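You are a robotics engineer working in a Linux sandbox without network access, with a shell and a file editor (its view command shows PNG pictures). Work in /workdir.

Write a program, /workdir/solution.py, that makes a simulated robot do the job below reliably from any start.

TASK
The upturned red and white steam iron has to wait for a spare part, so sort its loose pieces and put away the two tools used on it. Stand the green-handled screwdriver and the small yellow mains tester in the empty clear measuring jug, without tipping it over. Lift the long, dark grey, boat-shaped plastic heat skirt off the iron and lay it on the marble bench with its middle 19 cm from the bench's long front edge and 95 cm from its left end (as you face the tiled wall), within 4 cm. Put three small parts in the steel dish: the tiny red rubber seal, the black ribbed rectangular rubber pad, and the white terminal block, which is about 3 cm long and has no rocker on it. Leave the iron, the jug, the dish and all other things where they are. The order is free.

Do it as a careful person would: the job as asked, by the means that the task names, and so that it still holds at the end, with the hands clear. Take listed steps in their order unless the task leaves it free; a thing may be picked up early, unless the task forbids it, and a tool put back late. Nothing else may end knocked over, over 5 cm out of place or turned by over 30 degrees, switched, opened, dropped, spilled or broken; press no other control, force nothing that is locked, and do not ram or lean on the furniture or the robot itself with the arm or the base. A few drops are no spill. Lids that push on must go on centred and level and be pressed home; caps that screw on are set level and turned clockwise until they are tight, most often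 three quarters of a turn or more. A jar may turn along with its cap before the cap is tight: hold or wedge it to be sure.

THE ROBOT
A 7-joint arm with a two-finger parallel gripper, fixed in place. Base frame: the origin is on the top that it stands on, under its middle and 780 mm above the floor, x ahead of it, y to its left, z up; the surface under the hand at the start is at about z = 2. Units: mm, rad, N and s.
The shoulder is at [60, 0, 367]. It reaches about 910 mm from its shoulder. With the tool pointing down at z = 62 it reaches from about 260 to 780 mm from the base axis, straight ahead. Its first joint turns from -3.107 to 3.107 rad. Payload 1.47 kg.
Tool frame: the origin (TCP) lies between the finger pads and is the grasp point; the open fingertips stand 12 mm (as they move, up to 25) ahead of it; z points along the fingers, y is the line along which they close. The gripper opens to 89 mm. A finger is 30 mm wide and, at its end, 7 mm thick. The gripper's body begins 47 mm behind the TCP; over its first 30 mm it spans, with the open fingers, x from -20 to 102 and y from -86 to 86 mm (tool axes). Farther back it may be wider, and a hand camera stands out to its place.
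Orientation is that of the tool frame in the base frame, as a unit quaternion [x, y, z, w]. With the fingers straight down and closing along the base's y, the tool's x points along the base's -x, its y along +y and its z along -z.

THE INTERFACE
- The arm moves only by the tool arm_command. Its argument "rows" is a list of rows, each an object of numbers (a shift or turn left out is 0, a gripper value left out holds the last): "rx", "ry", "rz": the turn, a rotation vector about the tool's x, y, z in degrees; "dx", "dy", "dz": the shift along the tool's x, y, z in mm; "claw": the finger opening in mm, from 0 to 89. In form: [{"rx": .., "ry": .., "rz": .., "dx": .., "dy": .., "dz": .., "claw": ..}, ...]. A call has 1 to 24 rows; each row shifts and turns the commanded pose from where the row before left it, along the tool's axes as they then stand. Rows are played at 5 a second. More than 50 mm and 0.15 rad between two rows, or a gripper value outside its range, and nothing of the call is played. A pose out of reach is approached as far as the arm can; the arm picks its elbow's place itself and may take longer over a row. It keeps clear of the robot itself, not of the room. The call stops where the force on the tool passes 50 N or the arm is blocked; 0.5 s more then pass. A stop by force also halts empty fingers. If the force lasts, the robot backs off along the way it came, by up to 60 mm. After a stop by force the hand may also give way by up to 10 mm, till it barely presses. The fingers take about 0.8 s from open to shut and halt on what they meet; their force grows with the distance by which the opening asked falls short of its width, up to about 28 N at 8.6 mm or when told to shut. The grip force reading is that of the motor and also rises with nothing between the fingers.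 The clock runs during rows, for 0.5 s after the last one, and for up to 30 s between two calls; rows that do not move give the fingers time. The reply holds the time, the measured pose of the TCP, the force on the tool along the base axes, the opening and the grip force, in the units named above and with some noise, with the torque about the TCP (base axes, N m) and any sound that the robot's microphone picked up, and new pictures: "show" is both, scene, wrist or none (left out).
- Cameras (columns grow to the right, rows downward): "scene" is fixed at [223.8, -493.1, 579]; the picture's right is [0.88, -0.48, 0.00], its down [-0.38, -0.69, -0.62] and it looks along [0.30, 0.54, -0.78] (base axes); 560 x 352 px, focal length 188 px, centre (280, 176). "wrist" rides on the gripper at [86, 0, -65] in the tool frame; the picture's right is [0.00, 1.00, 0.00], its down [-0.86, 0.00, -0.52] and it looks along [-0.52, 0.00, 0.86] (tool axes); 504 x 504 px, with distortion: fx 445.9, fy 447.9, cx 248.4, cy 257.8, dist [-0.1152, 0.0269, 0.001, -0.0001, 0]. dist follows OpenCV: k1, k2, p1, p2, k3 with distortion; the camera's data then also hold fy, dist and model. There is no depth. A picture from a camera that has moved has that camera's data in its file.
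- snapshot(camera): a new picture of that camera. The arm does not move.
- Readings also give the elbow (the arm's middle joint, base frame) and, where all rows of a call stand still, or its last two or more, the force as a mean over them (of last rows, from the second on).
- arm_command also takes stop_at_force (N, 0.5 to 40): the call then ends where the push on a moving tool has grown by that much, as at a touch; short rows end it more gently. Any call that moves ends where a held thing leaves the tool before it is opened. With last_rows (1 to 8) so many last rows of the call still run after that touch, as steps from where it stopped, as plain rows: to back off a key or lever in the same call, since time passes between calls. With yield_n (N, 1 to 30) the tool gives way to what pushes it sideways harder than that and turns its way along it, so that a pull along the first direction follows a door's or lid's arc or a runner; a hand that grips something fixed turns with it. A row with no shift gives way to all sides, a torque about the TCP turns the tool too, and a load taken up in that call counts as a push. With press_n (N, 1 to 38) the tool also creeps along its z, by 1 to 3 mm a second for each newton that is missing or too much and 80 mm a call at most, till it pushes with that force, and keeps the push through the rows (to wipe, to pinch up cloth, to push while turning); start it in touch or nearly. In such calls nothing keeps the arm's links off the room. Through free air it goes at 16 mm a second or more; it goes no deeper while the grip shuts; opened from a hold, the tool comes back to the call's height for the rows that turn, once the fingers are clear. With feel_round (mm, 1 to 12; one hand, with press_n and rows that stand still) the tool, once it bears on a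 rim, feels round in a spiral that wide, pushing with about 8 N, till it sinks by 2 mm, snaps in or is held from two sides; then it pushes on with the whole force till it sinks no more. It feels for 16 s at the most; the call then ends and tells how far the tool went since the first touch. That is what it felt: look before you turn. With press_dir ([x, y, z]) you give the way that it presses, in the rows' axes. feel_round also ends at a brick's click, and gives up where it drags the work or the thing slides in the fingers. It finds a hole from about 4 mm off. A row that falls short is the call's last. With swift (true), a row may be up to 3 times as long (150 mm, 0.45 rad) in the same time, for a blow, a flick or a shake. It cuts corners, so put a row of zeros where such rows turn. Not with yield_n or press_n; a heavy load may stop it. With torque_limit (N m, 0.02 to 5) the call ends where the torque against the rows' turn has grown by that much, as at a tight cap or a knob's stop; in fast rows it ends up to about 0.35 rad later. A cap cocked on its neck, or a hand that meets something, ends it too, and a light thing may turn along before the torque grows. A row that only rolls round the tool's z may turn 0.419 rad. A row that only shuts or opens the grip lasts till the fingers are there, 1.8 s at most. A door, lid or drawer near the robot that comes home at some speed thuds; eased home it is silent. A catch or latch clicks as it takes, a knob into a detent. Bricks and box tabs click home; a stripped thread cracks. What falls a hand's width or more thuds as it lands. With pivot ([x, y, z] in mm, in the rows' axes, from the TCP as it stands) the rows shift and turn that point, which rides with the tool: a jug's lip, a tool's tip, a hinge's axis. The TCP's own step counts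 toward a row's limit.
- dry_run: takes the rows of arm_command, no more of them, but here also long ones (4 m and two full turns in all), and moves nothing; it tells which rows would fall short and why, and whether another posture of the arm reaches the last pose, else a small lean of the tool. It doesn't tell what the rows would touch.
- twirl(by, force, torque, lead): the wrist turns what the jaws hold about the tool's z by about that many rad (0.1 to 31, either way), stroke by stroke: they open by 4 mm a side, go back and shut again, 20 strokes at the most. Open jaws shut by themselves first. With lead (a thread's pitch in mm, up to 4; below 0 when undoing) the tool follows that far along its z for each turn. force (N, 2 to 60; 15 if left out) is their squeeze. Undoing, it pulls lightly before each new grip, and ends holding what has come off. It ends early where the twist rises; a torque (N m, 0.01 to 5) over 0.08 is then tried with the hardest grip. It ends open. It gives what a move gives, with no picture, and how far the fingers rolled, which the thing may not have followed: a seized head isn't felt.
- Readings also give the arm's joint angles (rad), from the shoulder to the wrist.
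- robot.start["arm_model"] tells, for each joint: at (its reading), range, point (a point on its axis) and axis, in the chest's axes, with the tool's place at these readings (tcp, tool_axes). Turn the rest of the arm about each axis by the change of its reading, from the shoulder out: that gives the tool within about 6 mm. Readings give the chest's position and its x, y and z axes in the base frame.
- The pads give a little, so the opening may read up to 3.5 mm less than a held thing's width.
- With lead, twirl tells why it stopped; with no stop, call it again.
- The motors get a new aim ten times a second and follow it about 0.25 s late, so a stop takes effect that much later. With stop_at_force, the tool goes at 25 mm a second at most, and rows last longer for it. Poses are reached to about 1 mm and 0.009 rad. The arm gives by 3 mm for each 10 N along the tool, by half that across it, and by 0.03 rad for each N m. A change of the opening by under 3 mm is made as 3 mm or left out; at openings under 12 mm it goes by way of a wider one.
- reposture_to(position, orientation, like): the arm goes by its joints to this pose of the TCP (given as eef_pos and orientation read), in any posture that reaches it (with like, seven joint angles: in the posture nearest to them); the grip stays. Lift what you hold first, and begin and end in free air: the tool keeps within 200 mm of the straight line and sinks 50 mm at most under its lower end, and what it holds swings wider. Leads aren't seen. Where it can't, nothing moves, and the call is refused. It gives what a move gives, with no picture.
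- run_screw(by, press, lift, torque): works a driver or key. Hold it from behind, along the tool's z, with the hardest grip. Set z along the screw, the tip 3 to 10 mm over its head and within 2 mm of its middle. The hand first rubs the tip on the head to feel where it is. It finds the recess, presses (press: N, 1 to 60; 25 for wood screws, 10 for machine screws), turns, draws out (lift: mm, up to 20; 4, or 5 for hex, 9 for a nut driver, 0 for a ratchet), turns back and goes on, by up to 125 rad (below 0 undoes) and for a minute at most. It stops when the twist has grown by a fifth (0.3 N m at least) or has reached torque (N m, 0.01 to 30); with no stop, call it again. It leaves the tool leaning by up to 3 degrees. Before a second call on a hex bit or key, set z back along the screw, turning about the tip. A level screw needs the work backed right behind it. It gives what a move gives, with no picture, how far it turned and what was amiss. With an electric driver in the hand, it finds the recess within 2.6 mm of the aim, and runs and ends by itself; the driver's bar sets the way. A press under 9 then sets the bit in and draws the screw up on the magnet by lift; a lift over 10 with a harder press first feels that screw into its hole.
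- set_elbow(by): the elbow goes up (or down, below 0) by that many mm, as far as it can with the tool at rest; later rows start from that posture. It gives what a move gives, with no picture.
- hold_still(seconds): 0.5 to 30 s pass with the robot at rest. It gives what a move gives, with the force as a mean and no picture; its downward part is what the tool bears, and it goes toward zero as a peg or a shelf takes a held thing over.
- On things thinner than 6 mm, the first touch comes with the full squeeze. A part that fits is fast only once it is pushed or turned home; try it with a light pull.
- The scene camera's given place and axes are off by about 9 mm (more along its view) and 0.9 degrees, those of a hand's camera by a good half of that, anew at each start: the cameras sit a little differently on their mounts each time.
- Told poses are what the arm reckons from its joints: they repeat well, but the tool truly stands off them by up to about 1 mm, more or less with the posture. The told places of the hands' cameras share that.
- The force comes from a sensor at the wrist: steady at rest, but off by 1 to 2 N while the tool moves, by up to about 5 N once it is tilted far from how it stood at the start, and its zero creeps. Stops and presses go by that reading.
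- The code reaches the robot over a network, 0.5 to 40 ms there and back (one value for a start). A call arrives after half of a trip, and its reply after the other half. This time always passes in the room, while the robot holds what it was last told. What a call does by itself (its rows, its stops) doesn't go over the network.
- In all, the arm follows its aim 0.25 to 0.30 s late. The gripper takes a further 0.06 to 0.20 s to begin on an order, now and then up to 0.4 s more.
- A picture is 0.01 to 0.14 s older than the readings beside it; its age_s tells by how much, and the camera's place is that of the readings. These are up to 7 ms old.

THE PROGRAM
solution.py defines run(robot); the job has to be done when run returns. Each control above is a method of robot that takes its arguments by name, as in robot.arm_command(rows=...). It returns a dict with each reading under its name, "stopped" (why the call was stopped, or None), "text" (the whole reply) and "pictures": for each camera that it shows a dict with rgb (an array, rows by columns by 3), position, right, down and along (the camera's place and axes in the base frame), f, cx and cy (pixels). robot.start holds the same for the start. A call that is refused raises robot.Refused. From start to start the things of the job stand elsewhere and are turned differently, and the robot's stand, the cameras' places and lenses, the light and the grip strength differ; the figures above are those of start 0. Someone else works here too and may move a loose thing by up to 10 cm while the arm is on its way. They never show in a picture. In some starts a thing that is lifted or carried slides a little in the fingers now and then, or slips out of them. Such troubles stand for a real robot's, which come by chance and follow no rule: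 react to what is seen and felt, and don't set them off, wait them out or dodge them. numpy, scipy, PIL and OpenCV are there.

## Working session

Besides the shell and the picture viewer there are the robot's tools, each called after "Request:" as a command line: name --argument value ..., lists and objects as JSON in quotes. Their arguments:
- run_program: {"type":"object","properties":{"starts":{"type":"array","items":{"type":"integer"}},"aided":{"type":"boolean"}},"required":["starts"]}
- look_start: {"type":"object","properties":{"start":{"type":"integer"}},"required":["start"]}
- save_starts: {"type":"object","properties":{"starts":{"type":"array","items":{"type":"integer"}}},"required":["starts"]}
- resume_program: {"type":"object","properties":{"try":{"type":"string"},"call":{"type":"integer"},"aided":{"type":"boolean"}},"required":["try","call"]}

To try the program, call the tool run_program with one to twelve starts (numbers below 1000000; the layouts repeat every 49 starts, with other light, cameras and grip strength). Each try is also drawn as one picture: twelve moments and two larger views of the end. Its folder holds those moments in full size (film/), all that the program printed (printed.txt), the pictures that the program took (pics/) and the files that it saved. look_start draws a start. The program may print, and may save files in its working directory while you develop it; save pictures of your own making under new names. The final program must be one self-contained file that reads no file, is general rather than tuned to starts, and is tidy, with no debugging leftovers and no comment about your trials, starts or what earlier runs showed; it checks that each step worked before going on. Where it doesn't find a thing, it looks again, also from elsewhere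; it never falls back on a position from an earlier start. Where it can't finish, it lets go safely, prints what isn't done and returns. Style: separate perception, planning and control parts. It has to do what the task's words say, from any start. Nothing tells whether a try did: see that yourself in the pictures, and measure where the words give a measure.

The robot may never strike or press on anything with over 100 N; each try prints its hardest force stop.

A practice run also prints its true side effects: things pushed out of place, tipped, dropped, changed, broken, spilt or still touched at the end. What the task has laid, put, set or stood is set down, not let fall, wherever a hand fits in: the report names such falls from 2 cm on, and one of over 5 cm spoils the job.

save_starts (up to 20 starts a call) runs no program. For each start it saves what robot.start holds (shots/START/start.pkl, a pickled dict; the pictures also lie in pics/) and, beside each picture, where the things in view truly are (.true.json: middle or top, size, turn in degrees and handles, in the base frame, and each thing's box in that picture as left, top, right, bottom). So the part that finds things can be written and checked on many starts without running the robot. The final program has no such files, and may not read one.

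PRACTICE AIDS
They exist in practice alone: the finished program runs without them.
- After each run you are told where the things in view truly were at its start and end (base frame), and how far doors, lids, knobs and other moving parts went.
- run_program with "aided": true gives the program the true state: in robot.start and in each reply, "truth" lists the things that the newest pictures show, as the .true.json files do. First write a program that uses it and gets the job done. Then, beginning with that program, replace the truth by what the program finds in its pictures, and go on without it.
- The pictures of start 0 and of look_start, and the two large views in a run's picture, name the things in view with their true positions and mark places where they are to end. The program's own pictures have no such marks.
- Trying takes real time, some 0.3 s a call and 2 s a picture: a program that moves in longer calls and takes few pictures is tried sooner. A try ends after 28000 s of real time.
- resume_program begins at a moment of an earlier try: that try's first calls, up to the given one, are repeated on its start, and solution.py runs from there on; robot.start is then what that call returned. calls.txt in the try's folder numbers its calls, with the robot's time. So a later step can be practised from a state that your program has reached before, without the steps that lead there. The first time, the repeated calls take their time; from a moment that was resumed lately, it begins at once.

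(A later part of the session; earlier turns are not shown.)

```bash
cd /workdir/dev; cat build.sh; wc -l parts/*.py; ls /workdir/runs | tail -20
```

```text
#!/bin/bash
cd /workdir/dev
if [ "$1" = final ]; then cat parts/*.py > ../solution.py; else cat parts/*.py trace.py $1 > ../solution.py; fi
python3 -m pyflakes ../solution.py 2>/dev/null || python3 -c "import ast;ast.parse(open('/workdir/solution.py').read())"
wc -l ../solution.py
    94 parts/00_head.py
   220 parts/05_models.py
   195 parts/10_camera.py
   151 parts/20_bench.py
   336 parts/30_things.py
   302 parts/35_scene.py
   157 parts/40_kinematics.py
   379 parts/50_plan.py
    82 parts/60_control.py
   521 parts/70_job.py
  2437 total
047_start1024
047_start1025
047_start1026
047_start1027
047_start1028
047_start1029
047_start1030
047_start1031
047_start1032
047_start1033
047_start1034
048_start1034
049_start1034
050_start1034
051_start1034
052_start1035
052_start1036
052_start1037
053_start1036
053_start1037
```

```bash
cd /workdir; cat runs/053_start1036/trace.txt | head -150
```

```text
   24 leads steel dish: (558 -18 2) 0° m0.00 ERR (-2 2) 
   24 leads measuring jug: (890 -75 2) 0° m0.63 ERR (-3 -0) | (593 189 2) 0° m0.65 ERR (-300 264) | (386 423 2) 0° m0.68 ERR (-507 498) 
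   24 leads heat skirt: (585 330 150) 144° m0.46 ERR (1 -2) 
   24 leads black rubber pad: (666 -283 0) -81° m0.31 ERR (-2 1) 
   24 leads white terminal block: (756 71 2) 42° m0.35 ERR (0 1) 
   24 leads red rubber seal: (779 -75 2) 120° m0.29 ERR (-1 0) 
   24 leads yellow mains tester: (724 -70 9) -91° m0.49 ERR (-1 1) 
   24 leads green screwdriver: (441 72 16) 1° m0.33 ERR (-2 2) 
   24 survey done, mat (284 258) edge (-0 -369 0) -0.0 mount [ 0.   0.3 -0.5  0.2 -0.  -0.6] 
   28 sight steel dish #8 x1: (560 -22 2) 0° m0.05 ERR (0 -2) 
   33 sight measuring jug #10 x2: (892 -75 2) 0° m0.36 ERR (-1 0) 
   39   space green (441 70 18) tilt 90 m0.39 ends (17 18) raised False true ([443.0, 70.0, 17.0], 90)
   39 sight green #12 x2: (441 71 16) 0° m0.35 ERR (-2 1) 
   47   follow #13: (440 71 16) 0° m0.25 ERR (-3 1) 
   52   down p(367 71 26) z(0 0 -100) x(100 -0 0) c1.2 q(13 2 -0 161 -0 17 12) short -0.5 
   53   slide #14 green 0 true 4
   54   !! stop stopped in row 4: the held thing left the tool; the commanded pose is now the measured one (366 71 80) f [0.0, -0.1, 0.0]
   55 Traceback (most recent call last):
  File "solution.py", line 2512, in run
    try: j.run()
         ~~~~~^^
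  File "solution.py", line 2536, in _r
    self.prepare(SCREWDRIVER);self.lookout.locate(SCREWDRIVER);h._lay_aside(SCREWDRIVER,(0,));self.lookout.locate(SCREWDRIVER)
                                                               ~~~~~~~~~~~~^^^^^^^^^^^^^^^^^^
  File "solution.py", line 2265, in _lay_aside
    self._take(tool, choices, shrink)
    ~~~~~~~~~~^^^^^^^^^^^^^^^^^^^^^^^
  File "solution.py", line 2319, in _take
    self.mover.glide(way.away, 70.0)
    ~~~~~~~~~~~~~~~~^^^^^^^^^^^^^^^^
  File "solution.py", line 1967, in glide
    return self._checked(self.arm.glide(goal, speed, guard))
           ~~~~~~~~~~~~~^^^^^^^^^^^^^^^^^^^^^^^^^^^^^^^^^^^^
  File "solution.py", line 1960, in _checked
    raise Setback(f"the {hold.thing.name} slipped from the fingers")
<run_path>.Setback: the green screwdriver slipped from the fingers

   55 cpu 8 mount [-0.4  0.3 -0.4  0.3  0.3 -0.5]
```

```bash
cd /workdir/dev; cat parts/00_head.py parts/70_job.py
```

```text
"""Tidy up round the upturned steam iron.

The seal, the terminal block and the rubber pad go into the steel dish, the two tools are
stood in the measuring jug, and the heat skirt is laid at a measured place on the bench.

Parts: geometry helpers, perception, planning, control, and the job that ties them together.
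Units are mm, rad and N in the robot's base frame, where the bench top is z = 0.
"""
import itertools
from dataclasses import dataclass, field, replace
from functools import cached_property

import cv2
import numpy as np
from scipy import ndimage, optimize, spatial
from scipy.spatial.transform import Rotation

# ======================================================================================
# Geometry helpers
# ======================================================================================

UP = np.array([0.0, 0.0, 1.0])
DEG = np.pi / 180


def unit(v):
    v = np.asarray(v, float)
    return v / np.linalg.norm(v, axis=-1, keepdims=True)


def turn(rotvec):
    return cv2.Rodrigues(np.asarray(rotvec, float))[0]


def rotvec_of(matrix):
    return Rotation.from_matrix(matrix).as_rotvec()


def heading(angle):
    return np.array([np.cos(angle), np.sin(angle), 0.0])


def bearing(v):
    return float(np.arctan2(v[1], v[0]))


def at_height(p, z):
    return np.array([p[0], p[1], z], float)


def flat_distance(a, b):
    return float(np.hypot(a[0] - b[0], a[1] - b[1]))


def wrap(angle, period=2 * np.pi):
    return (angle + period / 2) % period - period / 2


def frame_from(z, x):
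    """Axes (as columns) with the given z, and an x as near to the given one as can be."""
    z = unit(z)
    x = unit(x - z * np.dot(x, z))
    return np.column_stack([x, np.cross(z, x), z])


@dataclass
class Pose:
    p: np.ndarray
    R: np.ndarray

    def __call__(self, points):
        return np.asarray(points, float) @ self.R.T + self.p

    def __mul__(self, other):
        return Pose(self(other.p), self.R @ other.R)

    def inverse(self):
        return Pose(-self.R.T @ self.p, self.R.T)

    def shifted(self, by):
        return Pose(self.p + by, self.R)

    def toward(self, other, share):
        step = rotvec_of(self.R.T @ other.R) * share
        return Pose(self.p + (other.p - self.p) * share, self.R @ turn(step))

    def angle_to(self, other):
        return float(np.linalg.norm(rotvec_of(self.R.T @ other.R)))


def upright(p, yaw):
    return Pose(np.array(p, float), turn(UP * yaw))


# ======================================================================================
# The job: moving with a load, looking, handling, and the sequence
# ======================================================================================

TOUCH = 4.0     # N


@dataclass
class Hold:
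    """What the hand holds, how it sits in the hand, and the grasp that took it."""
    thing: object
    pose: Pose
    size: tuple
    width: float
    taken_by: Reach

    @property
    def load(self):
        return placed(self.pose, self.thing.boxes(self.size))


class Mover:
    """Takes the hand along clear routes, and notices when its load is gone."""

    def __init__(self, robot, scene):
        self.arm = Arm(robot)
        self.kinematics = Kinematics(robot.start)
        self.planner = Planner(self.kinematics)
        self.scene = scene
        self.hold = None

    def obstacles(self, without=None, shrink=0.0):
        return Obstacles(self.scene.clouds(without, shrink))

    def _checked(self, stop):
        """Passes on what a move was stopped by, after making sure that the load is still held as it was."""
        slipped = stop is not None and "left the tool" in stop
        hold = self.hold
        if hold and (slipped or self.arm.opening < 0.55 * hold.width):
            self.arm.wait(0.7)
            if self.arm.opening < 1.0:
                self.hold = None
                self.scene.lose(hold.thing, at_height((self.arm.pose * hold.pose)(hold.thing.middle), 10))
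                raise Setback(f"the {hold.thing.name} slipped from the fingers")
            if self.arm.opening < 0.55 * hold.width:
                hold.width = self.arm.opening
                raise Setback(f"the {hold.thing.name} has slid in the fingers")
        return None if slipped else stop

    def glide(self, goal, speed=120.0, guard=None):
        return self._checked(self.arm.glide(goal, speed, guard))

    def _hand(self):
        opening, load = self.arm.opening, self.hold.load if self.hold else []
        return placed(self.arm.pose, finger_boxes(opening) + palm_boxes(opening) + load)

    def _follow(self, route, stride=0.8):
        """Go through the route's postures in short legs, so that the arm keeps to it; tells whether it did."""
        for a, b in zip(route, route[1:]):
            legs = np.linspace(a, b, int(np.abs(b - a).max() / stride) + 2)
            for last, q in zip(legs, legs[1:]):
                stop = self._checked(self.arm.swing(self.kinematics, q))
                if stop:
                    touching = box_points(self._hand(), 15)
                    self.arm.swing(self.kinematics, last)
                    hand = self._hand()
                    self.scene.bumps.append(touching[[gap_to_points(hand, [point]) > 15 for point in touching]])
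                    raise Setback(f"the arm was stopped on its way ({stop})")
                if np.abs(self.arm.q - q).max() > 0.35:
                    return False
        return True

    def travel(self, choices, obstacles):
        """Go to the hovering pose of the first of the chosen ways that has a clear route; gives that way.

        Where no route leads out from a low place, the hand first rises.
        """
        load = self.hold.load if self.hold else ()
        for _ in range(3):
            for margin, way in itertools.product((14.0, 5.0), choices):
                route = self.planner.route(self.arm.q, way.q, obstacles, self.arm.opening, load, margin)
                if route and self._follow(route):
                    return way
            if not choices or lowest(self._hand()) > 200 or self.glide(self.arm.pose.shifted(60 * UP), guard=3 * TOUCH):
                break
        raise NoWay("there is no clear way to go")

    def feel_down(self, way, guarded, beyond):
        """Go from hovering to the way's end or a little beyond, feeling for a touch over the last stretch.

        Gives by how much the hand stayed short of the end. A first touch is tried again to be sure of it.
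        """
        line = way.pose.p - way.hover.p
        down = unit(line)

        def short():
            return float((way.pose.p - self.arm.pose.p) @ down)

        def touches(end, speed):
            return self.glide(way.pose.shifted(end * down), speed, TOUCH) is not None

        if not self.glide(way.pose.shifted(-down * min(guarded, np.linalg.norm(line)))):
            if not (touches(-8, 25.0) and touches(-8, 25.0)) and touches(beyond, 12.0) and short() > 3:
                touches(beyond, 12.0)
        return short()


class Lookout:
    """Moves the hand camera about to find things and to check results."""

    def __init__(self, mover, scene):
        self.mover, self.scene = mover, scene
        self.arm, self.shoulder = mover.arm, mover.kinematics.shoulder
        self.mount = Mount()
        self.surveys = 0

    def view(self):
        view = View(self.arm.picture(), self.mount, self.arm.opening)
        if self.mover.hold is None:
            if len(self.mount.seen) < 20:
                self.mount.learn(view)
            if self.scene.bench:
                self.scene.bench.add(view)
        return view

    def look(self, ways):
        """A view from the best of the camera poses, as a list that is empty if none can be reached."""
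        hold, obstacles = self.mover.hold, self.mover.obstacles()
        if hold:
            ways = [replace(way, opening=hold.width, load=hold.load) for way in ways]
        choices = self.mover.planner.choose(ways, obstacles, self.arm.q, need=20, wish=40, most=4)
        try:
            self.mover.travel(choices, obstacles)
        except NoWay:
            return []
        if hold is None and self.arm.opening < WIDE_OPEN - 5:
            self.arm.grip(WIDE_OPEN)
        return [self.view()]

    def look_at(self, target, distance, sways):
        distance, squint = (distance + 40, 19) if self.mover.hold else (distance, 0)
        return [view for sway in sways
                for view in self.look(close_views(target, distance, self.shoulder, sway, squint * np.sign(sway)))]

    def survey(self):
        """Look the bench over from high up, each time from other places, and gather leads to what is not found yet."""
        scene, shift = self.scene, (0, 11, -9, 5)[self.surveys % 4]
        self.surveys += 1
        views, edge = [], scene.bench and scene.bench.edge
        for azimuth, radius, lean, roll in SURVEY_STOPS:
            way = wide_view(self.shoulder, azimuth + shift, radius, lean, roll)
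            if edge is None and len(views) >= 3:
                edge, _ = find_front_edge(views) or (None, None)
            if -150 < edge.inverse()(way.pose(HAND_CAMERA.p))[1] < WORK_DEPTH - 150 if edge else azimuth < 35:
                views += self.look([way])
        if scene.bench is None:
            front = find_front_edge(views)
            if front is None:
                raise Setback("the bench's front edge was not found")
            scene.bench = Bench(*front, views)
        for thing in (DISH, JUG, SKIRT) + PARTS + TOOLS:
            if thing not in scene.places and thing not in scene.stowed:
                scene.gather_leads(thing, views)

    def measure_left_end(self):
        """Find the bench's left end, if possible in two views that agree."""
        bench, found = self.scene.bench, []
        for distance, swing in ((500, 115), (500, 135), (300, 110), (700, 130), (400, 95), (650, 110)):
            for view in self.look(corner_views(bench.edge, self.shoulder, distance, swing)):
                found += [x for x in [find_left_end(view, bench.edge)] if x is not None]
            agreeing = [x for x in found if abs(x - found[-1]) < 20]
            if len(agreeing) >= 2:
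                found = agreeing
                break
        if not found:
            raise Setback("the bench's left end was not found")
        bench.corner = bench.edge * upright((np.median(found), 0, 0), 0)

    def inspect(self, thing, near, sways=None):
        """Look closely round the point; if the thing is there, notes its place and gives the views."""
        views = self.look_at(near, thing.look_from, sways or ((8,) if thing in PARTS + (DISH,) else (-13, 13)))
        sighting = self.scene.sight(thing, views, near) if views else None
        if sighting:
            self.scene.note(thing, sighting)
        return views if sighting else None

    def _places_to_look(self, thing):
        """Points round which to look for the thing, and from which sides: where it last was, then ever more widely."""
        scene = self.scene

        def leads():
            while scene.leads.get(thing):
                yield scene.leads[thing][0].pose(thing.middle), None
                scene.leads[thing].pop(0)

        last = scene.places[thing].pose(thing.middle) if thing in scene.places else scene.lost_at.get(thing)
        if last is not None:
            yield last, None
            yield last, (-20, 20)
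            scene.lose(thing, last)
            scene.gather_leads(thing, self.look_at(last, 480, (-12, 12)))
        yield from leads()
        if self.mover.hold is None:
            self.survey()
            yield from leads()
        if thing in PARTS:
            for spot in scene.bench.edge([(x, y, 0) for x in range(100, 900, 190) for y in (130, 300, 450)]):
                if 250 < flat_distance(spot, self.shoulder) < 830:
                    yield spot, None

    def locate(self, thing):
        """Find the thing anew; gives the close views that show it, or None if it turns out to be put away."""
        for count, (near, sways) in enumerate(self._places_to_look(thing)):
            views = self.inspect(thing, near, sways)
            if views:
                return views
            if count == 0 and thing in PARTS + TOOLS and self.put_away([thing]):
                return None
        self.scene.misses.clear()
        raise Setback(f"the {thing.name} was not found")

    def shows_no_change(self, vessel):
        """Whether the load sits as it did and the dish or jug is where it was, as far as the camera shows from here."""
        view, hold = self.view(), self.mover.hold
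        swung = swung_in_hand(view, hold.thing, self.arm.pose, hold.pose) if hold.thing in TOOLS else None
        if swung:
            hold.pose = swung
            return False
        if not self.scene.shows_well(vessel, view):
            return True
        seen = self.scene.follow_up(vessel, view)
        return seen is not None and flat_distance(seen.pose.p, self.scene.places[vessel].pose.p) < 7

    def put_away(self, things):
        """Which of the things are seen to be where the task wants them."""
        found = self._in_dish(set(things) & set(PARTS)) | self._in_jug(set(things) & set(TOOLS))
        if SKIRT in things and self.locate(SKIRT) and self.scene.skirt_error() < 0.7 * SKIRT_TOLERANCE:
            found.add(SKIRT)
        return found

    def _in_dish(self, parts):
        found = set()
        for sway in (None, -18, 24):
            if found < parts:
                views = self.locate(DISH) if sway is None else self.look_at(
                    self.scene.places[DISH].pose(DISH.middle), DISH.look_from - 50, (sway,))
                found |= {part for view in views for part in parts - found if self.scene.part_in_dish(part, view)}
        return found

    def _in_jug(self, tools):
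        found = set()
        for sways in (None, (-26, 0, 26)):
            if found < tools:
                views = self.locate(JUG) if sways is None else self.look_at(
                    self.scene.places[JUG].pose(JUG.middle), JUG.look_from + 90, sways)
                found |= {tool for tool in tools - found
                          if any(self.scene.tool_in_jug(tool, pair) for pair in itertools.combinations(views, 2))}
        return found


class Handler:
    """Picks things up and sets them down, looking once more before each."""

    # By vessel: the stretch over which to feel for a touch, how far to go beyond the planned end,
    # and how far short of it a touch still counts as the floor.
    FEELING = {DISH: (60, 4, 9), JUG: (200, 6, 22), None: (45, 3, 14)}

    def __init__(self, mover, lookout, scene):
        self.mover, self.lookout, self.scene = mover, lookout, scene
        self.arm, self.planner = mover.arm, mover.planner

    def _set_downs(self, thing, held, width, size):
        places = self.scene.places
        if thing in PARTS:
            return dish_set_downs(thing, held, width, places[DISH].pose, self.scene.contents(DISH), size)
        if thing in TOOLS:
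            return jug_set_downs(thing, held, places[JUG].pose, self.scene.contents(JUG))
        return skirt_set_downs(held, self.scene.bench.corner)

    def _wary(self, ways, most):
        """The ways that keep off where the fingertips have met something or the view was bad, as far as may be."""
        risks = [snag_risk(way, self.scene.snags) for way in ways]
        return [replace(way, cost=way.cost + 8 * risk + 2 * blind_risk(way, self.scene.blind_spots))
                for way, risk in zip(ways, risks) if risk < most]

    def _grasps(self, thing, shrink, need, risk):
        """Clear grasps that leave a way to set the thing down, best first."""
        place, obstacles, good = self.scene.places[thing], self.mover.obstacles(thing, shrink), []
        ways = (part_grasps(place.pose, place.size) if thing in PARTS else
                tool_grasps(thing, place.pose) if thing in TOOLS else skirt_grasps(place.pose))
        for way in self.planner.choose(self._wary(ways, risk), obstacles, self.arm.q, need, most=12):
            if len(good) < (8 if thing in TOOLS else 3):
                set_downs = self._set_downs(thing, way.pose.inverse() * place.pose, way.width, place.size)
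                good += [replace(way, cost=way.cost + set_down.cost) for set_down
                         in self.planner.choose(set_downs, obstacles, way.q, min(need, 2.5), most=1)]
        return sorted(good, key=lambda way: way.cost)

    def _come_down(self, thing, choices, shrink):
        """Bring the fingers to the thing in one of the chosen ways, as corrected by a last look from above it.

        Gives that way and the thing's pose.
        """
        mover, planned, obstacles = self.mover, self.scene.places[thing].pose, self.mover.obstacles(thing, shrink)
        way = mover.travel(choices, mover.obstacles())
        self.arm.grip(way.opening or 40)
        seen = self.scene.follow_up(thing, self.lookout.view())
        if seen is None:
            self.scene.blind_spots.append(self.arm.pose(HAND_CAMERA.p))
            raise Setback(f"the {thing.name} is not seen where it was")
        change = correction(thing, planned, seen.pose)
        way = replace(way, pose=change * way.pose, hover=change * way.hover, away=change * way.away)
        if np.linalg.norm(rotvec_of(change.R)) > 20 * DEG or self.planner.hand_gap(way, obstacles, -2.0) < -2.0:
            raise Setback(f"the {thing.name} has shifted")
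        if not way.opening:
            self.arm.grip(0)
        on_bench = thing is not SKIRT and not is_raised(thing, planned)     # else its height is known less well
        beyond, slack = (0, 3.5) if on_bench else (2, 6.5)
        if thing in TOOLS and way.width < thing.radius:     # a thin shaft may rest on something
            slack = 30
        if mover.feel_down(way, np.inf if shrink else 48, beyond) > slack:
            self.scene.snags.append(self.arm.pose(fingertip_points(way.opening)))
            self.scene.misses.append((thing, planned.p))
            mover.glide(way.hover)
            raise Setback(f"the fingers met something over the {thing.name}")
        return way, change * planned

    def _slide_out(self, part):
        """Slide a part toward more room or into reach, if there is a way to; tells whether there was."""
        place, shoulder = self.scene.places[part], self.lookout.shoulder
        if flat_distance(place.pose.p, shoulder) > UPRIGHT_REACH:
            ways, force = part_pulls(place.pose, place.size, shoulder), 6.0
        else:
            ways, force = part_drags(place.pose, place.size, self.mover.obstacles(part)), 3.0
        for shrink, need in ((0, 2.0), (4, 0.5)):
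            choices = self.planner.choose(self._wary(ways, 1.0), self.mover.obstacles(part, shrink), self.arm.q, need)
            if choices:
                way, _ = self._come_down(part, choices, shrink)
                self.arm.rub(self.arm.pose.shifted(way.away.p - way.pose.p), force)
                self.mover.glide(self.arm.pose.shifted(way.hover.p - way.pose.p))
                return True
        return False

    def _lay_aside(self, tool, shrinks):
        """Lay a tool where there is more room, if there is a way to take it at all; tells whether there was."""
        mover, ways = self.mover, tool_grasps(tool, self.scene.places[tool].pose, for_jug=False)
        for shrink in shrinks:
            choices = self.planner.choose(self._wary(ways, 1.0), mover.obstacles(tool, shrink), self.arm.q, need=0.7)
            if choices:
                self._take(tool, choices, shrink)
                obstacles = mover.obstacles()
                ways = tool_lay_downs(tool, mover.hold.pose, self.scene.bench, obstacles, self.lookout.shoulder)
                way = mover.travel(self.planner.choose(ways, obstacles, self.arm.q), obstacles)
                if mover.feel_down(way, 45, 3) > 8:
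                    raise Setback(f"the {tool.name} met something on its way down")
                self._release(way)
                return True
        return False

    def _plan_grasp(self, thing):
        """The best grasps, and by how much the clutter was shrunk for them; a cramped thing is first moved."""
        for _ in range(2 if thing in TOOLS else 4):
            choices = self._grasps(thing, 0, 4.0, 0.3) or (thing in TOOLS and self._grasps(thing, 0, 0.5, 0.7))
            if choices:
                return choices, 0
            if thing is SKIRT or not (self._lay_aside(thing, (0, 5)) if thing in TOOLS else self._slide_out(thing)):
                break
            if not self.lookout.locate(thing):
                raise Setback(f"the {thing.name} is no longer where it was")
        for shrink, risk in ((0, 0.7), (5, 0.7), (12, 1.5), (30, np.inf)):
            choices = self._grasps(thing, shrink, 0.5, risk)
            if choices:
                return choices, shrink
            if thing in TOOLS and shrink > 5 and self._lay_aside(thing, (shrink,)):
                raise Setback(f"the {thing.name} had to be laid aside first")
        raise NoWay(f"there is no clear way to take the {thing.name}")

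    def pick_up(self, thing):
        self._take(thing, *self._plan_grasp(thing))

    def _fault_of_grip(self, hold):
        """What is wrong with a grip just taken, or None. A tool found again at the same place has not shifted."""
        thing, pose, planned = hold.thing, self.arm.pose * hold.pose, hold.taken_by.width
        if not max(2.0, planned - max(5.5, 0.13 * planned)) < hold.width < planned + 4:
            return f"the fingers did not close on the {thing.name}, but to {hold.width:.0f} mm"
        if thing in TOOLS and planned > thing.radius and not self.scene.misses_at(thing, pose.p):
            if abs(slide_in_hand(self.lookout.view(), thing, pose)) > 20:
                return f"the {thing.name} has shifted between the fingers"
        return None

    def _take(self, thing, choices, shrink):
        way, pose = self._come_down(thing, choices, shrink)
        self.arm.grip(0)
        held, size = self.arm.pose.inverse() * pose, self.scene.places[thing].size
        self.mover.hold = Hold(thing, held, size, self.arm.opening, way)
        fault = self._fault_of_grip(self.mover.hold)
        if fault:
            self.mover.hold = None
            self.scene.misses.append((thing, pose.p))
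            self.arm.grip(way.opening)
            self.mover.glide(way.hover)
            raise Setback(fault)
        del self.scene.places[thing]
        self.mover.glide(way.away, 70.0)

    def _release(self, way):
        hold, self.mover.hold = self.mover.hold, None
        self.scene.note(hold.thing, Sighting(self.arm.pose * hold.pose, 1.0, hold.size))
        self.arm.grip(way.opening)
        self.arm.wait(0.5)
        self.mover.glide(way.away or way.hover, 60.0)

    def _find_again(self, vessel):
        near = self.scene.places[vessel].pose(vessel.middle)
        views = self.lookout.inspect(vessel, near, (8,)) or self.lookout.locate(vessel)
        for part in set(self.scene.stowed) & set(PARTS) if vessel is DISH else ():
            self.scene.part_in_dish(part, views[-1])

    def set_down(self):
        """Carry the held thing to its place, and let go when it stands there."""
        mover, hold = self.mover, self.mover.hold
        vessel, met = vessel_for(hold.thing), []
        guarded, beyond, slack = self.FEELING[vessel]
        fingers_in_jug = vessel is JUG and hold.thing.length < JUG_HEIGHT
        for turn_ in range(4):
            if vessel is JUG or (vessel and turn_):
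                self._find_again(vessel)
            obstacles = Obstacles(self.scene.clouds() + met)
            ways = self._set_downs(hold.thing, hold.pose, hold.width, hold.size)
            roomy = [] if fingers_in_jug else self.planner.choose(ways, obstacles, self.arm.q, most=4)
            way = mover.travel(roomy or self.planner.choose(ways, obstacles, self.arm.q, need=0.3, most=4), obstacles)
            if vessel and not self.lookout.shows_no_change(vessel):
                continue
            if mover.feel_down(way, guarded, beyond) < slack + 6 * (turn_ >= 2):
                return self._release(way)
            touched = self.arm.pose(box_points(hold.load, 10))
            met.append(touched[touched[:, 2] < touched[:, 2].min() + 5])
            mover.glide(way.hover, 70.0)
        raise Setback(f"the {hold.thing.name} could not be set down")

    def let_go_safely(self):
        """Lay what is still held back where it came from, or else right below, and lift the hand off the bench."""
        mover = self.mover
        if mover.hold:
            taken, obstacles = mover.hold.taken_by, mover.obstacles(shrink=30)
            way = replace(taken, hover=taken.away, away=taken.hover)
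            try:
                mover.travel(self.planner.choose([way], obstacles, self.arm.q, need=-10), obstacles)
            except NoWay:
                here = self.arm.pose
                below = here.shifted(-UP * lowest(placed(here, mover.hold.load)))
                way = replace(way, pose=below, hover=here, away=here)
            mover.feel_down(way, np.inf, 1)
            self._release(way)
        if self.arm.pose.p[2] < 80:
            mover.glide(self.arm.pose.shifted(UP * (90 - self.arm.pose.p[2])), 60.0)


class Job:
    """Small parts first, as they may lie in the way of the rest; the short tool before the long one."""

    THINGS = PARTS + TOOLS + (SKIRT,)
    ROUNDS, ATTEMPTS = 3, 4

    def __init__(self, robot):
        self.scene = Scene()
        self.mover = Mover(robot, self.scene)
        self.lookout = Lookout(self.mover, self.scene)
        self.handler = Handler(self.mover, self.lookout, self.scene)
        self.done = set()

    def prepare(self, thing):
        """Make sure of the bench and of the place that the thing goes to."""
        scene, lookout = self.scene, self.lookout
        if scene.bench is None:
            lookout.survey()
            for vessel in (DISH, JUG):
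                self.guarded(lookout.locate, vessel)
        if thing is SKIRT and scene.bench.corner is None:
            lookout.measure_left_end()
        if thing is not SKIRT and vessel_for(thing) not in scene.places:
            lookout.locate(vessel_for(thing))

    def put_away(self, thing):
        self.prepare(thing)
        if self.lookout.locate(thing) and not (thing is SKIRT and self.scene.skirt_error() < 0.7 * SKIRT_TOLERANCE):
            self.handler.pick_up(thing)
            self.handler.set_down()
            if not self.lookout.put_away([thing]):
                raise Setback(f"the {thing.name} is not seen in its place")
        self.done.add(thing)

    def check_again(self, thing_group):
        things = self.done & set(thing_group)
        self.done -= things
        self.done |= self.lookout.put_away(things)

    def guarded(self, step, *arguments):
        """Run a step; whatever goes wrong in it, say so and get the hand empty and clear."""
        for action in [lambda: step(*arguments)] + [self.handler.let_go_safely] * 3:
            try:
                return action()
            except Exception as trouble:
                print(trouble if isinstance(trouble, Setback) else repr(trouble))

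    def run(self):
        for _ in range(self.ROUNDS):
            for thing, _ in itertools.product(self.THINGS, range(self.ATTEMPTS)):
                if thing not in self.done:
                    self.guarded(self.put_away, thing)
            for group in (PARTS, TOOLS):
                self.guarded(self.check_again, group)
            if len(self.done) == len(self.THINGS):
                print("All is put away.")
                return
        for thing in self.THINGS:
            if thing not in self.done:
                print(f"Not done: the {thing.name} is not seen in its place.")


def run(robot):
    Job(robot).run()
```

```bash
cd /workdir/dev; cat parts/50_plan.py parts/60_control.py
```

```text
# ======================================================================================
# Planning: views, grasps, set-downs and the routes between them
# ======================================================================================

UPRIGHT_REACH = 710.0    # how far from the shoulder the hand gets to the bench with its fingers straight down
TIP_CLEARANCE = -0.3     # the closed fingertips just brush the ground, for the deepest grip on flat things


@dataclass
class Reach:
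    """A straight move of the hand from `hover` to `pose`, and the posture at its start."""
    cost: float
    pose: Pose
    hover: Pose
    opening: float
    width: float = 0.0
    load: list = field(default_factory=list)
    away: Pose = None
    q: np.ndarray = None


def pinch_pose(centre, closing, tilt, ground, height, width, opening, roll=0.0):
    """The hand with its lowest fingertip corner at the ground and `centre` between the pads.

    A positive tilt points the fingers toward the camera's side, which raises the camera.
    """
    forward = np.cross(closing, -UP)
    R = frame_from(np.sin(tilt) * forward - np.cos(tilt) * UP, forward)
    sign, slant = (1.0 if tilt >= 0 else -1.0), max(abs(tilt), 1e-4)
    over = height - TIP_CLEARANCE
    far = min(over / np.tan(slant), FINGER_WIDTH / np.cos(slant) - over * np.tan(slant))
    corner = at_height(centre, ground + TIP_CLEARANCE) - sign * forward * (far - over * np.tan(slant)) / 2
    pose = Pose(corner - R @ [-sign * FINGER_WIDTH / 2, 0, fingertip_reach(width)], R)
    rolled = turn(forward * roll)
    pose = Pose(centre + rolled @ (pose.p - centre), rolled @ R)
    bottom = lowest(placed(pose, finger_boxes(width) + finger_boxes(opening)))
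    return pose.shifted(rolled @ UP * (ground + TIP_CLEARANCE - bottom) / np.cos(roll))


def backed_off(pose, distance):
    return pose.shifted(-distance * pose.R[:, 2])


def grasp(cost, hand, opening, width, lift=55.0):
    return Reach(cost, hand, backed_off(hand, 80), opening, width, closing_boxes(opening, width),
                 hand.shifted(lift * UP))


def part_grasps(pose, size):
    """Ways to pinch a small part that lies at the pose, each with how little it is liked."""
    length, width, height = size
    yaw, ground = bearing(pose.R[:, 0]), pose.p[2]
    # Cost, closing direction, the span between the fingers, and the part's extent across them.
    if length == width:
        lines = [(0.0, yaw + a * DEG, length, 0.0) for a in range(0, 180, 15)]
    else:
        lines = [(0.0, yaw + np.pi / 2, width, length), (0.6 if length < 50 else 3.0, yaw, length, width)]
        lines += [(1.5, yaw + np.pi / 2 + a * DEG, width + 7, length) for a in (-14, 14)]
    rolls = (0, -4, 4, -8, 8) if length > 50 else (0, -6, 6)
    tilts = range(-48, 49, 8) if height > 9 else range(-32, 33, 8)
    out = []
    for (cost, angle, span, extent), flip, tilt, roll, (tight, spare), slide in itertools.product(
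            lines, (0, np.pi), tilts, rolls, ((0.0, 22), (1.0, 12), (2.5, 7)), (0, -0.55, 0.55, -1, 1)):
        if span * abs(np.sin(roll * DEG)) > 0.45 * height or (slide and extent < 50 and abs(tilt) > height):
            continue
        opening = min(WIDE_OPEN, span + spare)
        centre = pose.p + height / 2 * UP + slide * min(10 + extent / 5, 22) * heading(angle + np.pi / 2)
        hand = pinch_pose(centre, heading(angle + flip), tilt * DEG, ground, 0.85 * height, span, opening, roll * DEG)
        out.append(grasp(cost + tight + (tilt / 24) ** 2 + abs(roll) / 4 + 1.5 * abs(slide), hand, opening,
                         width if span == width + 7 else span))
    return out


def part_drags(pose, size, obstacles):
    """Ways to slide a cramped part into the open under the shut fingertips; it follows at about half their speed."""
    top, around = pose.p + size[2] * UP, obstacles.near(pose.p, 140)
    around = spatial.cKDTree(np.vstack([around[around[:, 2] < 50], top + 999])[:, :2])
    out = []
    for azimuth, beyond in itertools.product(np.arange(0, 360, 10) * DEG, (15, 11, 7, 3, 0)):
        way, stroke = heading(azimuth), min(2 * beyond + size[1], 36)
        midway, end, farther = around.query([(top + ahead * way)[:2] for ahead in (0.3 * stroke, 0.6 * stroke, 45)])[0]
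        cramped = max(0.0, 42 - midway, 45 - end) / 3 + max(0.0, 50 - farther) / 6
        for side in (1, -1):
            hand = Pose(top + (FINGER_WIDTH / 2 - beyond) * way + fingertip_reach(0) * UP, frame_from(-UP, side * way))
            out.append(Reach(cramped + (15 - beyond) / 8, hand, backed_off(hand, 60), 0.0,
                             away=hand.shifted(stroke * way)))
    return out


def part_pulls(pose, size, shoulder):
    """Ways to draw a part that lies too far out toward the arm, under the edge of the shut and slanted fingertips."""
    inward = unit(at_height(shoulder - pose.p, 0))
    out = []
    for x, y, tilt in itertools.product(np.linspace(-1, 1, 9), np.linspace(-1, 1, 5), np.array([36, 44, 52]) * DEG):
        spot = pose([x * (size[0] / 2 - 5), y * (size[1] / 2 - 5), size[2]])
        R = frame_from(-np.sin(tilt) * inward - np.cos(tilt) * UP, -inward)
        hand = Pose(spot - R @ [-FINGER_WIDTH / 2, 0, fingertip_reach(0)], R)
        cost = ((spot - pose.p) @ inward + abs(np.cross(spot - pose.p, inward)[2])) / 6
        out.append(Reach(cost, hand, hand.shifted(50 * UP + 25 * inward), 0.0, away=hand.shifted(55 * inward)))
    return out


def tool_grasps(tool, pose, for_jug=True):
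    """Ways to take a lying tool; for the jug it has to be by the handle, with the fingers slanted toward its tip."""
    leans = tool.leans if for_jug else (0, 15, -15, 30, -30, 45, -45)
    anywhere = [(rank / 2, place) for rank, place in enumerate((42, 62, 22, 90, 130, 160)) if place < tool.length - 35]
    places = ((0, tool.grip_at), (3, 1.5 * tool.grip_at)) if for_jug else anywhere
    rolls = [(2.4 * rank, roll) for rank, most in enumerate(tool.rolls) for roll in {most, -most}]
    out = []
    for (rank, lean), (off, place), (skew, roll), side, (tight, spare) in itertools.product(
            enumerate(leans), places, rolls, (1, -1), ((0, 22), (1, 12))):
        width = tool.thickness(place)
        if width < tool.radius and (lean or roll):      # a thin shaft holds only in a square grip
            continue
        hand = pose * pinch_pose(np.array([place, 0, 0]), np.array([0, -side, 0]), side * (lean or 0.1) * DEG,
                                 -tool.radius, tool.radius, width, width + spare, roll * DEG)
        out.append(grasp(0.4 * rank + off + skew + tight, hand, width + spare, width))
    return out


# Where the skirt's walls are tall enough to pinch: how little that is liked, which side, and how far along.
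SKIRT_PINCHES = ((0, -1, -12.0), (0.6, -1, -33.0), (1.2, -1, 9.0), (2.5, -1, -56.0), (3.5, -1, 32.0),
                 (5, 1, -52.0), (5.5, 1, -66.0))


def skirt_grasps(pose):
    """Ways to pinch one of the skirt's side walls, best near the balance point."""
    out = []
    for (cost, side, x), flip, tilt, roll in itertools.product(
            SKIRT_PINCHES, (1, -1), (0, -8, 8, -20, 20, -32, 32), (0, -4, 4, -9, 9)):
        if side > 0 and (abs(tilt) > 8 or roll):        # the lower wall holds only in a square grip
            continue
        wall = SKIRT_OUTLINE[side * SKIRT_OUTLINE[:, 1] > 20][::side]
        before, here, after = np.interp([x - 12, x, x + 12], wall[:, 0], wall[:, 1])
        normal = unit([-(after - before) / 24, 1, 0])
        centre = np.array([x, here - 4.5 * side, SKIRT_FLOOR + 6.3])
        hand = pose * pinch_pose(centre, flip * normal, tilt * DEG, SKIRT_FLOOR + 1.3, 10, 6, 28, roll * DEG)
        out.append(grasp(cost + abs(tilt) / 6 + abs(roll) / 3, hand, 28.0, 5.0, lift=40.0))
    return out


def snag_risk(way, snags):
    """How much of the places where the fingertips met something before the fingers would pass through again."""
    risk = 0.0
    for points in snags:
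        x, y, z = np.abs(way.pose.inverse()(points)).T
        risk += np.mean((x < FINGER_WIDTH / 2 + 2) & (np.abs(y - way.opening / 2 - 6) < 8) & (z < 60))
    return risk


def blind_risk(way, blind_spots):
    """How often the camera has failed to show a thing from about where it would hover."""
    return sum(np.linalg.norm(way.hover(HAND_CAMERA.p) - spot) < 70 for spot in blind_spots)


def correction(thing, planned, seen):
    """The small move that takes a thing from where it was thought to lie to where it is seen."""
    if thing in PARTS:
        spin = 0.0 if thing is SEAL else wrap(bearing(seen.R[:, 0]) - bearing(planned.R[:, 0]), np.pi)
        seen = Pose(seen.p, turn(UP * spin) @ planned.R)
    return seen * planned.inverse()


def dish_set_downs(part, held, width, dish, taken, size=None):
    """Ways to set a held part on the dish's floor, off the `taken` points and with room left for the rest."""
    load, opening = placed(held, part.boxes(size)), min(WIDE_OPEN, width + 9)
    corners, half = box_points(part.boxes(size), 40), np.array(size or part.size)[:2] / 2
    spots = dish.p + np.vstack([ring(r, DISH_FLOOR_HEIGHT + 1, 10) for r in (12, 22, 30, 38)])
    room = DISH_FLOOR + 2 - np.hypot(*(spots - dish.p).T[:2])
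    if len(taken):
        room = np.minimum(room, spatial.cKDTree(taken[:, :2]).query(spots[:, :2])[0])
    out = []
    for spot, yaw in itertools.product(spots[room >= min(half[1], room.max())], np.arange(0, 360, 30) * DEG):
        goal = upright(spot, yaw)
        if np.hypot(*(goal(corners) - dish.p).T[:2]).max() > DISH_FLOOR - 4:
            continue
        hand = goal * held.inverse()
        crowd = max(0.0, 7 - gap_to_points(placed(hand, finger_boxes(opening) + load), taken)) ** 2 / 10
        apart = np.linalg.norm(np.maximum(np.abs(goal.inverse()(spots)[:, :2]) - half, 0), axis=1)
        cramped = max(0.0, 32 - np.minimum(room, apart).max()) / 5 * (part is not PARTS[-1])
        out.append(Reach(crowd + cramped, hand, hand.shifted(UP * (DISH_HEIGHT - DISH_FLOOR_HEIGHT + 18)),
                         opening, width, load))
    return out


# How a tool may stand in the jug: how little that is liked, its tip's place along and across the way it leans,
# and how far out its top is. Let go close to the wall, a tool stays as steep as it was stood.
STANCES = {SCREWDRIVER: ((0, -2, 0, 39), (0.3, -20, 0, 39), (0.5, -8, 20, 38), (0.5, -8, -20, 38)),
           TESTER: ((0, 14, 0, 45.5), (0.6, 8, 0, 44), (1.6, 12, 0, 40), (3, -2, 0, 28), (4, -12, 0, 8))}


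def jug_set_downs(tool, held, jug, taken):
    """Ways to stand a held tool tip down on the jug's floor, leaning toward the wall that will carry it."""
    load = placed(held, tool.boxes())
    tall = tool.length > JUG_HEIGHT
    out = []
    for (cost, foot, aside, top), azimuth in itertools.product(STANCES[tool], np.arange(0, 360, 30) * DEG):
        way = heading(azimuth)
        tip = jug.p + foot * way + aside * np.cross(UP, way) + 4 * UP
        up = unit(jug.p + top * way + (4 + min(JUG_HEIGHT, tool.length)) * UP - tip)
        sweeps = (JUG_HEIGHT * up, JUG_HEIGHT * UP, -JUG_FLOOR * way)
        handle = gap_to_segment(tip + (tool.length - tool.coloured) * up, tip + tool.length * up, taken) - tool.radius
        crowd = max(0.0, 14 - min(gap_to_segment(tip, tip + sweep, taken) for sweep in sweeps)) / 4
        crowd += max(0.0, 12 - handle) / 2
        toward_handle = max(0.0, way @ jug.R[:, 0]) if tall else 0.0
        for spin in np.arange(0, 360, 20) * DEG:
            hand = tool.standing(tip, up, heading(spin)) * held.inverse()
            off_lean = 1 - way @ unit(at_height(hand.R[:, 2], 0) + 1e-6)
            if hand.R[2, 2] < 0.1:
                out.append(Reach(cost + crowd + 0.5 * off_lean + 0.3 * toward_handle, hand,
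                                 hand.shifted(UP * (JUG_HEIGHT + 20)), 2 * tool.radius + 11, 2 * tool.radius, load,
                                 hand.shifted(-45 * hand.R[:, 2] + 25 * UP)))
    return out


def tool_lay_downs(tool, held, bench, obstacles, shoulder):
    """Ways to lay a held tool on a bare stretch of the bench, with room for the hand behind its handle."""
    load, width = placed(held, tool.boxes()), 2 * tool.radius
    around = spatial.cKDTree(np.vstack([obstacles.points[obstacles.points[:, 2] < 220], BASE_PLATE])[:, :2])
    needed = np.linspace((-110, 0, 0), (tool.length, 0, 0), 14)
    out = []
    for x, y, swing in itertools.product(range(100, 800, 50), range(70, 450, 40), (0, -40, 40, -80, 80)):
        spot = bench.edge([x, y, 0])
        goal = upright(at_height(spot, bench.ground(spot) + tool.radius), bearing(spot - shoulder) + swing * DEG)
        room = around.query(goal(needed)[:, :2])[0].min()
        if room > 30 and bench.edge.inverse()(goal(needed[-1]))[1] > 70:
            hand = goal * held.inverse()
            cost = max(0.0, 80 - room) / 10 + abs(flat_distance(spot, shoulder) - 480) / 100 + abs(swing) / 80
            out.append(Reach(cost, hand, hand.shifted(70 * UP), width + 14, width, load))
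    return out


def skirt_set_downs(held, corner):
    """Ways to lay the held skirt along the bench with its middle on the asked place."""
    load = placed(held, SKIRT.boxes())
    out = []
    for back, flip, skew in itertools.product((4, 12, 22), (0, np.pi), (0, -6, 6)):
        goal = corner * upright((SKIRT_FROM_LEFT, SKIRT_FROM_FRONT - back, 0.5), flip + skew * DEG)
        hand = goal * held.inverse()
        reach_in = corner.inverse()(goal(SKIRT_OUTLINE))[:, 1].max() - SKIRT_FROM_FRONT
        out.append(Reach(back / 10 + max(0.0, reach_in - 60) / 4, hand, hand.shifted(60 * UP), 22.0, 5.0, load))
    return out


def camera_way(cost, eye, target, right):
    hand = Pose(eye, frame_from(target - eye, right)) * HAND_CAMERA.inverse()
    return Reach(cost, hand, hand, WIDE_OPEN)


def close_views(target, distance, shoulder, sway, squint=0):
    """Ways to look at the target from above, swayed to one side by that many degrees.

    With a squint, also in degrees, the target lies beside the picture's middle, clear of what the hand holds.
    """
    outward = unit(at_height(target - shoulder, 0))
    leans = ((0, 6), (0.3, 15), (0.5, -6), (1.2, 24), (1.5, -16), (2.5, 33), (4, 42))
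    out = []
    for (cost, lean), roll in itertools.product(leans, range(-180, 180, 30)):
        along = unit(np.tan(lean * DEG) * outward + np.tan(sway * DEG) * np.cross(UP, outward) - UP)
        right = heading(bearing(outward) + (roll - 90) * DEG)
        aim = target + distance * np.tan(squint * DEG) * right
        out.append(camera_way(cost + abs(roll) / 180, target - distance * along, aim, right))
    return out


# Bearing, radius, lean and roll of the survey's views. Those that may be near the wall come last,
# and the changing roll and lean let the camera's mount be worked out.
SURVEY_STOPS = ((20, 560, 2, 0), (-5, 560, 2, 15), (-30, 560, 2, -15), (-55, 560, 2, 0), (-80, 560, 2, 0),
                (-55, 510, -16, 35), (-20, 510, -16, -35), (15, 510, -16, 35), (50, 510, -16, -35),
                (66, 560, 2, 0), (42, 560, 2, 20))


def wide_view(shoulder, azimuth, radius, lean, roll):
    """The hand camera high over the bench, at that bearing and radius from the shoulder."""
    eye = at_height(shoulder + radius * heading(azimuth * DEG), 580)
    along = np.tan(lean * DEG) * heading(azimuth * DEG) - UP
    return camera_way(0.0, eye, eye + along, heading((azimuth + roll - 90) * DEG))


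def corner_views(edge, shoulder, distance, swing):
    """Ways to look from in front of the bench at its front edge, that far to the left of the robot."""
    target = edge([-distance, 50, 0])
    out = []
    for extra, radius, roll in itertools.product((0, 12, 24, 36), (430, 380), (0, -25, 25, -50, 50)):
        eye = at_height(shoulder + radius * heading(bearing(edge.R[:, 0]) - (swing - extra) * DEG), 560)
        right = heading(bearing(target - eye) + (roll - 90) * DEG)
        out.append(camera_way(extra / 12 + abs(roll) / 40, eye, target, right))
    return out


class Planner:
    """Picks among ways of reaching something, and finds a clear route there."""

    def __init__(self, kinematics):
        self.kinematics = kinematics

    @staticmethod
    def travel(a, b):
        return float(np.abs(a - b) @ [0.5, 0.3, 0.3, 0.3, 0.35, 0.25, 0.2])

    def choose(self, ways, obstacles, q_now, need=3.0, wish=12.0, most=3):
        """The best few ways that the arm can follow with at least the needed clearance."""
        ways = sorted((w for w in ways if self.kinematics.may_reach(w.pose)), key=lambda w: w.cost)
        good = []
        while ways and not (len(good) >= most and ways[0].cost > good[0].cost - 0.8):
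            batch = []
            while ways and len(batch) < 40:
                way = ways.pop(0)
                gap = self.hand_gap(way, obstacles, need, wish)
                if gap >= need:
                    batch.append(replace(way, cost=way.cost + 3 * (1 - gap / wish) ** 2))
            good = sorted(good + self._with_postures(batch, obstacles, q_now), key=lambda w: w.cost)
        return good[:most]

    @staticmethod
    def hand_gap(way, obstacles, need, wish=12.0):
        steps = int(np.linalg.norm(way.hover.p - way.pose.p) / 18) + 1
        gap = wish
        for share in np.linspace(0, 1, steps):
            gap = min(gap, obstacles.hand_gap(way.pose.toward(way.hover, share), way.opening, way.load, wish))
            if gap < need:
                return gap
        for share in (0.4, 1.0) if way.away is not None else ():
            gap = min(gap, obstacles.hand_gap(way.pose.toward(way.away, share), way.opening, (), wish))
        return gap

    def _with_postures(self, ways, obstacles, q_now):
        kinematics = self.kinematics
        pairs = [(way, q) for way, found in zip(ways, kinematics.postures([w.pose for w in ways])) for q in found]
        if not pairs:
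            return []
        hovering, arrived = kinematics.descend([way.hover for way, _ in pairs], [q for _, q in pairs])
        out = []
        for (way, q), above, good in zip(pairs, hovering, arrived):
            if good and np.abs(above - q).max() < 1.0 and min(
                    obstacles.arm_gap(kinematics, q), obstacles.arm_gap(kinematics, above)) > 5:
                strain = max(kinematics.strain(q), kinematics.strain(above))
                out.append(replace(way, q=above, cost=way.cost + strain + 0.5 * self.travel(q_now, above)))
        return out

    def route(self, start, goal, obstacles, opening, load, margin):
        """Postures from start to goal between which the arm may go by its joints, or None."""
        def gap(q):
            pose = self.kinematics.pose(q)
            floor = lowest(placed(pose, finger_boxes(opening) + list(load)))
            hand, arm = obstacles.hand_gap(pose, opening, load, margin), obstacles.arm_gap(self.kinematics, q)
            return pose.p, min(hand, arm + 8, floor)

        def roomy(q):
            """Clear by the margin, or by less only on the way out of or into a tight end."""
            p, room = gap(q)
            return room >= min([margin] + [own - 2 + 0.1 * np.linalg.norm(p - end) for end, own in ends])

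        def clear(a, b):
            if (id(a), id(b)) not in verdicts:
                shares = np.linspace(0, 1, int(np.abs(a - b).max() / 0.05) + 2)
                verdicts[id(a), id(b)] = all(roomy(a + (b - a) * s) for s in sorted(shares, key=lambda s: abs(s - 0.5)))
            return verdicts[id(a), id(b)]

        ends, verdicts = [gap(start), gap(goal)], {}
        firsts, lasts = [start] + self._raised(start), [goal] + self._raised(goal)
        for i, j in sorted(itertools.product(range(len(firsts)), range(len(lasts))), key=lambda ij: (max(ij), sum(ij))):
            stops = [start] + [firsts[i]] * (i > 0) + [lasts[j]] * (j > 0) + [goal]
            if all(clear(a, b) for a, b in zip(stops, stops[1:])):
                return stops
        return None

    def _raised(self, q):
        """The posture with the hand ever higher, and at last drawn in over the arm's own middle reach."""
        pose = self.kinematics.pose(q)
        outward = unit(at_height(pose.p - self.kinematics.shoulder, 0))
        middle = np.sign(480 - flat_distance(pose.p, self.kinematics.shoulder)) * outward
        poses = [pose.shifted(rise * (UP + 0.2 * middle)) for rise in (35, 80, 140, 220)]
        raised, arrived = self.kinematics.descend(poses, q)
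        high = np.array([q[0] + q[2], -0.1, 0, 1.7, 0, 1.3, np.clip(q[6] + q[4], self.kinematics.low[6],
                                                                      self.kinematics.high[6])])
        return list(raised[arrived]) + [high]


# ======================================================================================
# Control
# ======================================================================================

class Setback(Exception):
    """A step did not work; the job looks again and tries anew."""


class NoWay(Setback):
    """The arm has no clear way to where it should go."""


class Arm:
    """Moves the arm and the fingers, and keeps the newest readings."""

    def __init__(self, robot):
        self.robot = robot
        self.reading = robot.start

    @property
    def pose(self):
        axes = Rotation.from_quat(self.reading["orientation"]).as_matrix()
        return Pose(np.array(self.reading["eef_pos"], float), axes)

    @property
    def q(self):
        return np.array(self.reading["joint angles"], float)

    @property
    def opening(self):
        return float(self.reading["grip_width"])

    def _note(self, reply):
        self.reading = reply
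        return reply["stopped"]

    def _play(self, poses, **options):
        """Take the hand through the poses, one to a row; gives why it ended early, or None."""
        rows = []
        for last, pose in zip([self.pose] + poses, poses):
            step = last.inverse() * pose
            values = np.r_[step.p, rotvec_of(step.R) / DEG].tolist()
            rows.append(dict(zip(("dx", "dy", "dz", "rx", "ry", "rz"), values)))
        for first in range(0, len(rows), 24):
            stop = self._note(self.robot.arm_command(rows=rows[first:first + 24], **options))
            if stop:
                return stop
        return None

    @staticmethod
    def _line(start, goal, speed):
        count = int(max(np.linalg.norm(goal.p - start.p) / (speed / 5), start.angle_to(goal) / 0.1)) + 1
        return [start.toward(goal, (i + 1) / count) for i in range(count)]

    def glide(self, goal, speed=150.0, guard=None):
        """Move the hand in a straight line; gives why it ended early, or None."""
        return self._play(self._line(self.pose, goal, speed), **({"stop_at_force": guard} if guard else {}))

    def rub(self, goal, force):
        """Move the hand slowly over a level surface that it keeps pressing down on."""
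        return self._play(self._line(self.pose, goal, 15.0), press_n=force, press_dir=(-UP @ self.pose.R).tolist())

    def swing(self, kinematics, q):
        """Go by the joints to the posture; where the robot won't, lead the hand along the same way."""
        pose = kinematics.pose(q)
        try:
            return self._note(self.robot.reposture_to(
                position=pose.p.tolist(), orientation=Rotation.from_matrix(pose.R).as_quat().tolist(), like=q.tolist()))
        except self.robot.Refused:
            marks = [self.pose] + [kinematics.pose(between) for between in np.linspace(self.q, q, 5)[1:]]
            return self._play([step for a, b in zip(marks, marks[1:]) for step in self._line(a, b, 180.0)])

    def grip(self, opening):
        self._note(self.robot.arm_command(rows=[{"claw": float(np.clip(opening, 0, WIDE_OPEN))}]))

    def wait(self, seconds):
        self._note(self.robot.hold_still(seconds=seconds))

    def picture(self):
        return self.robot.snapshot(camera="wrist")["pictures"]["wrist"]
```

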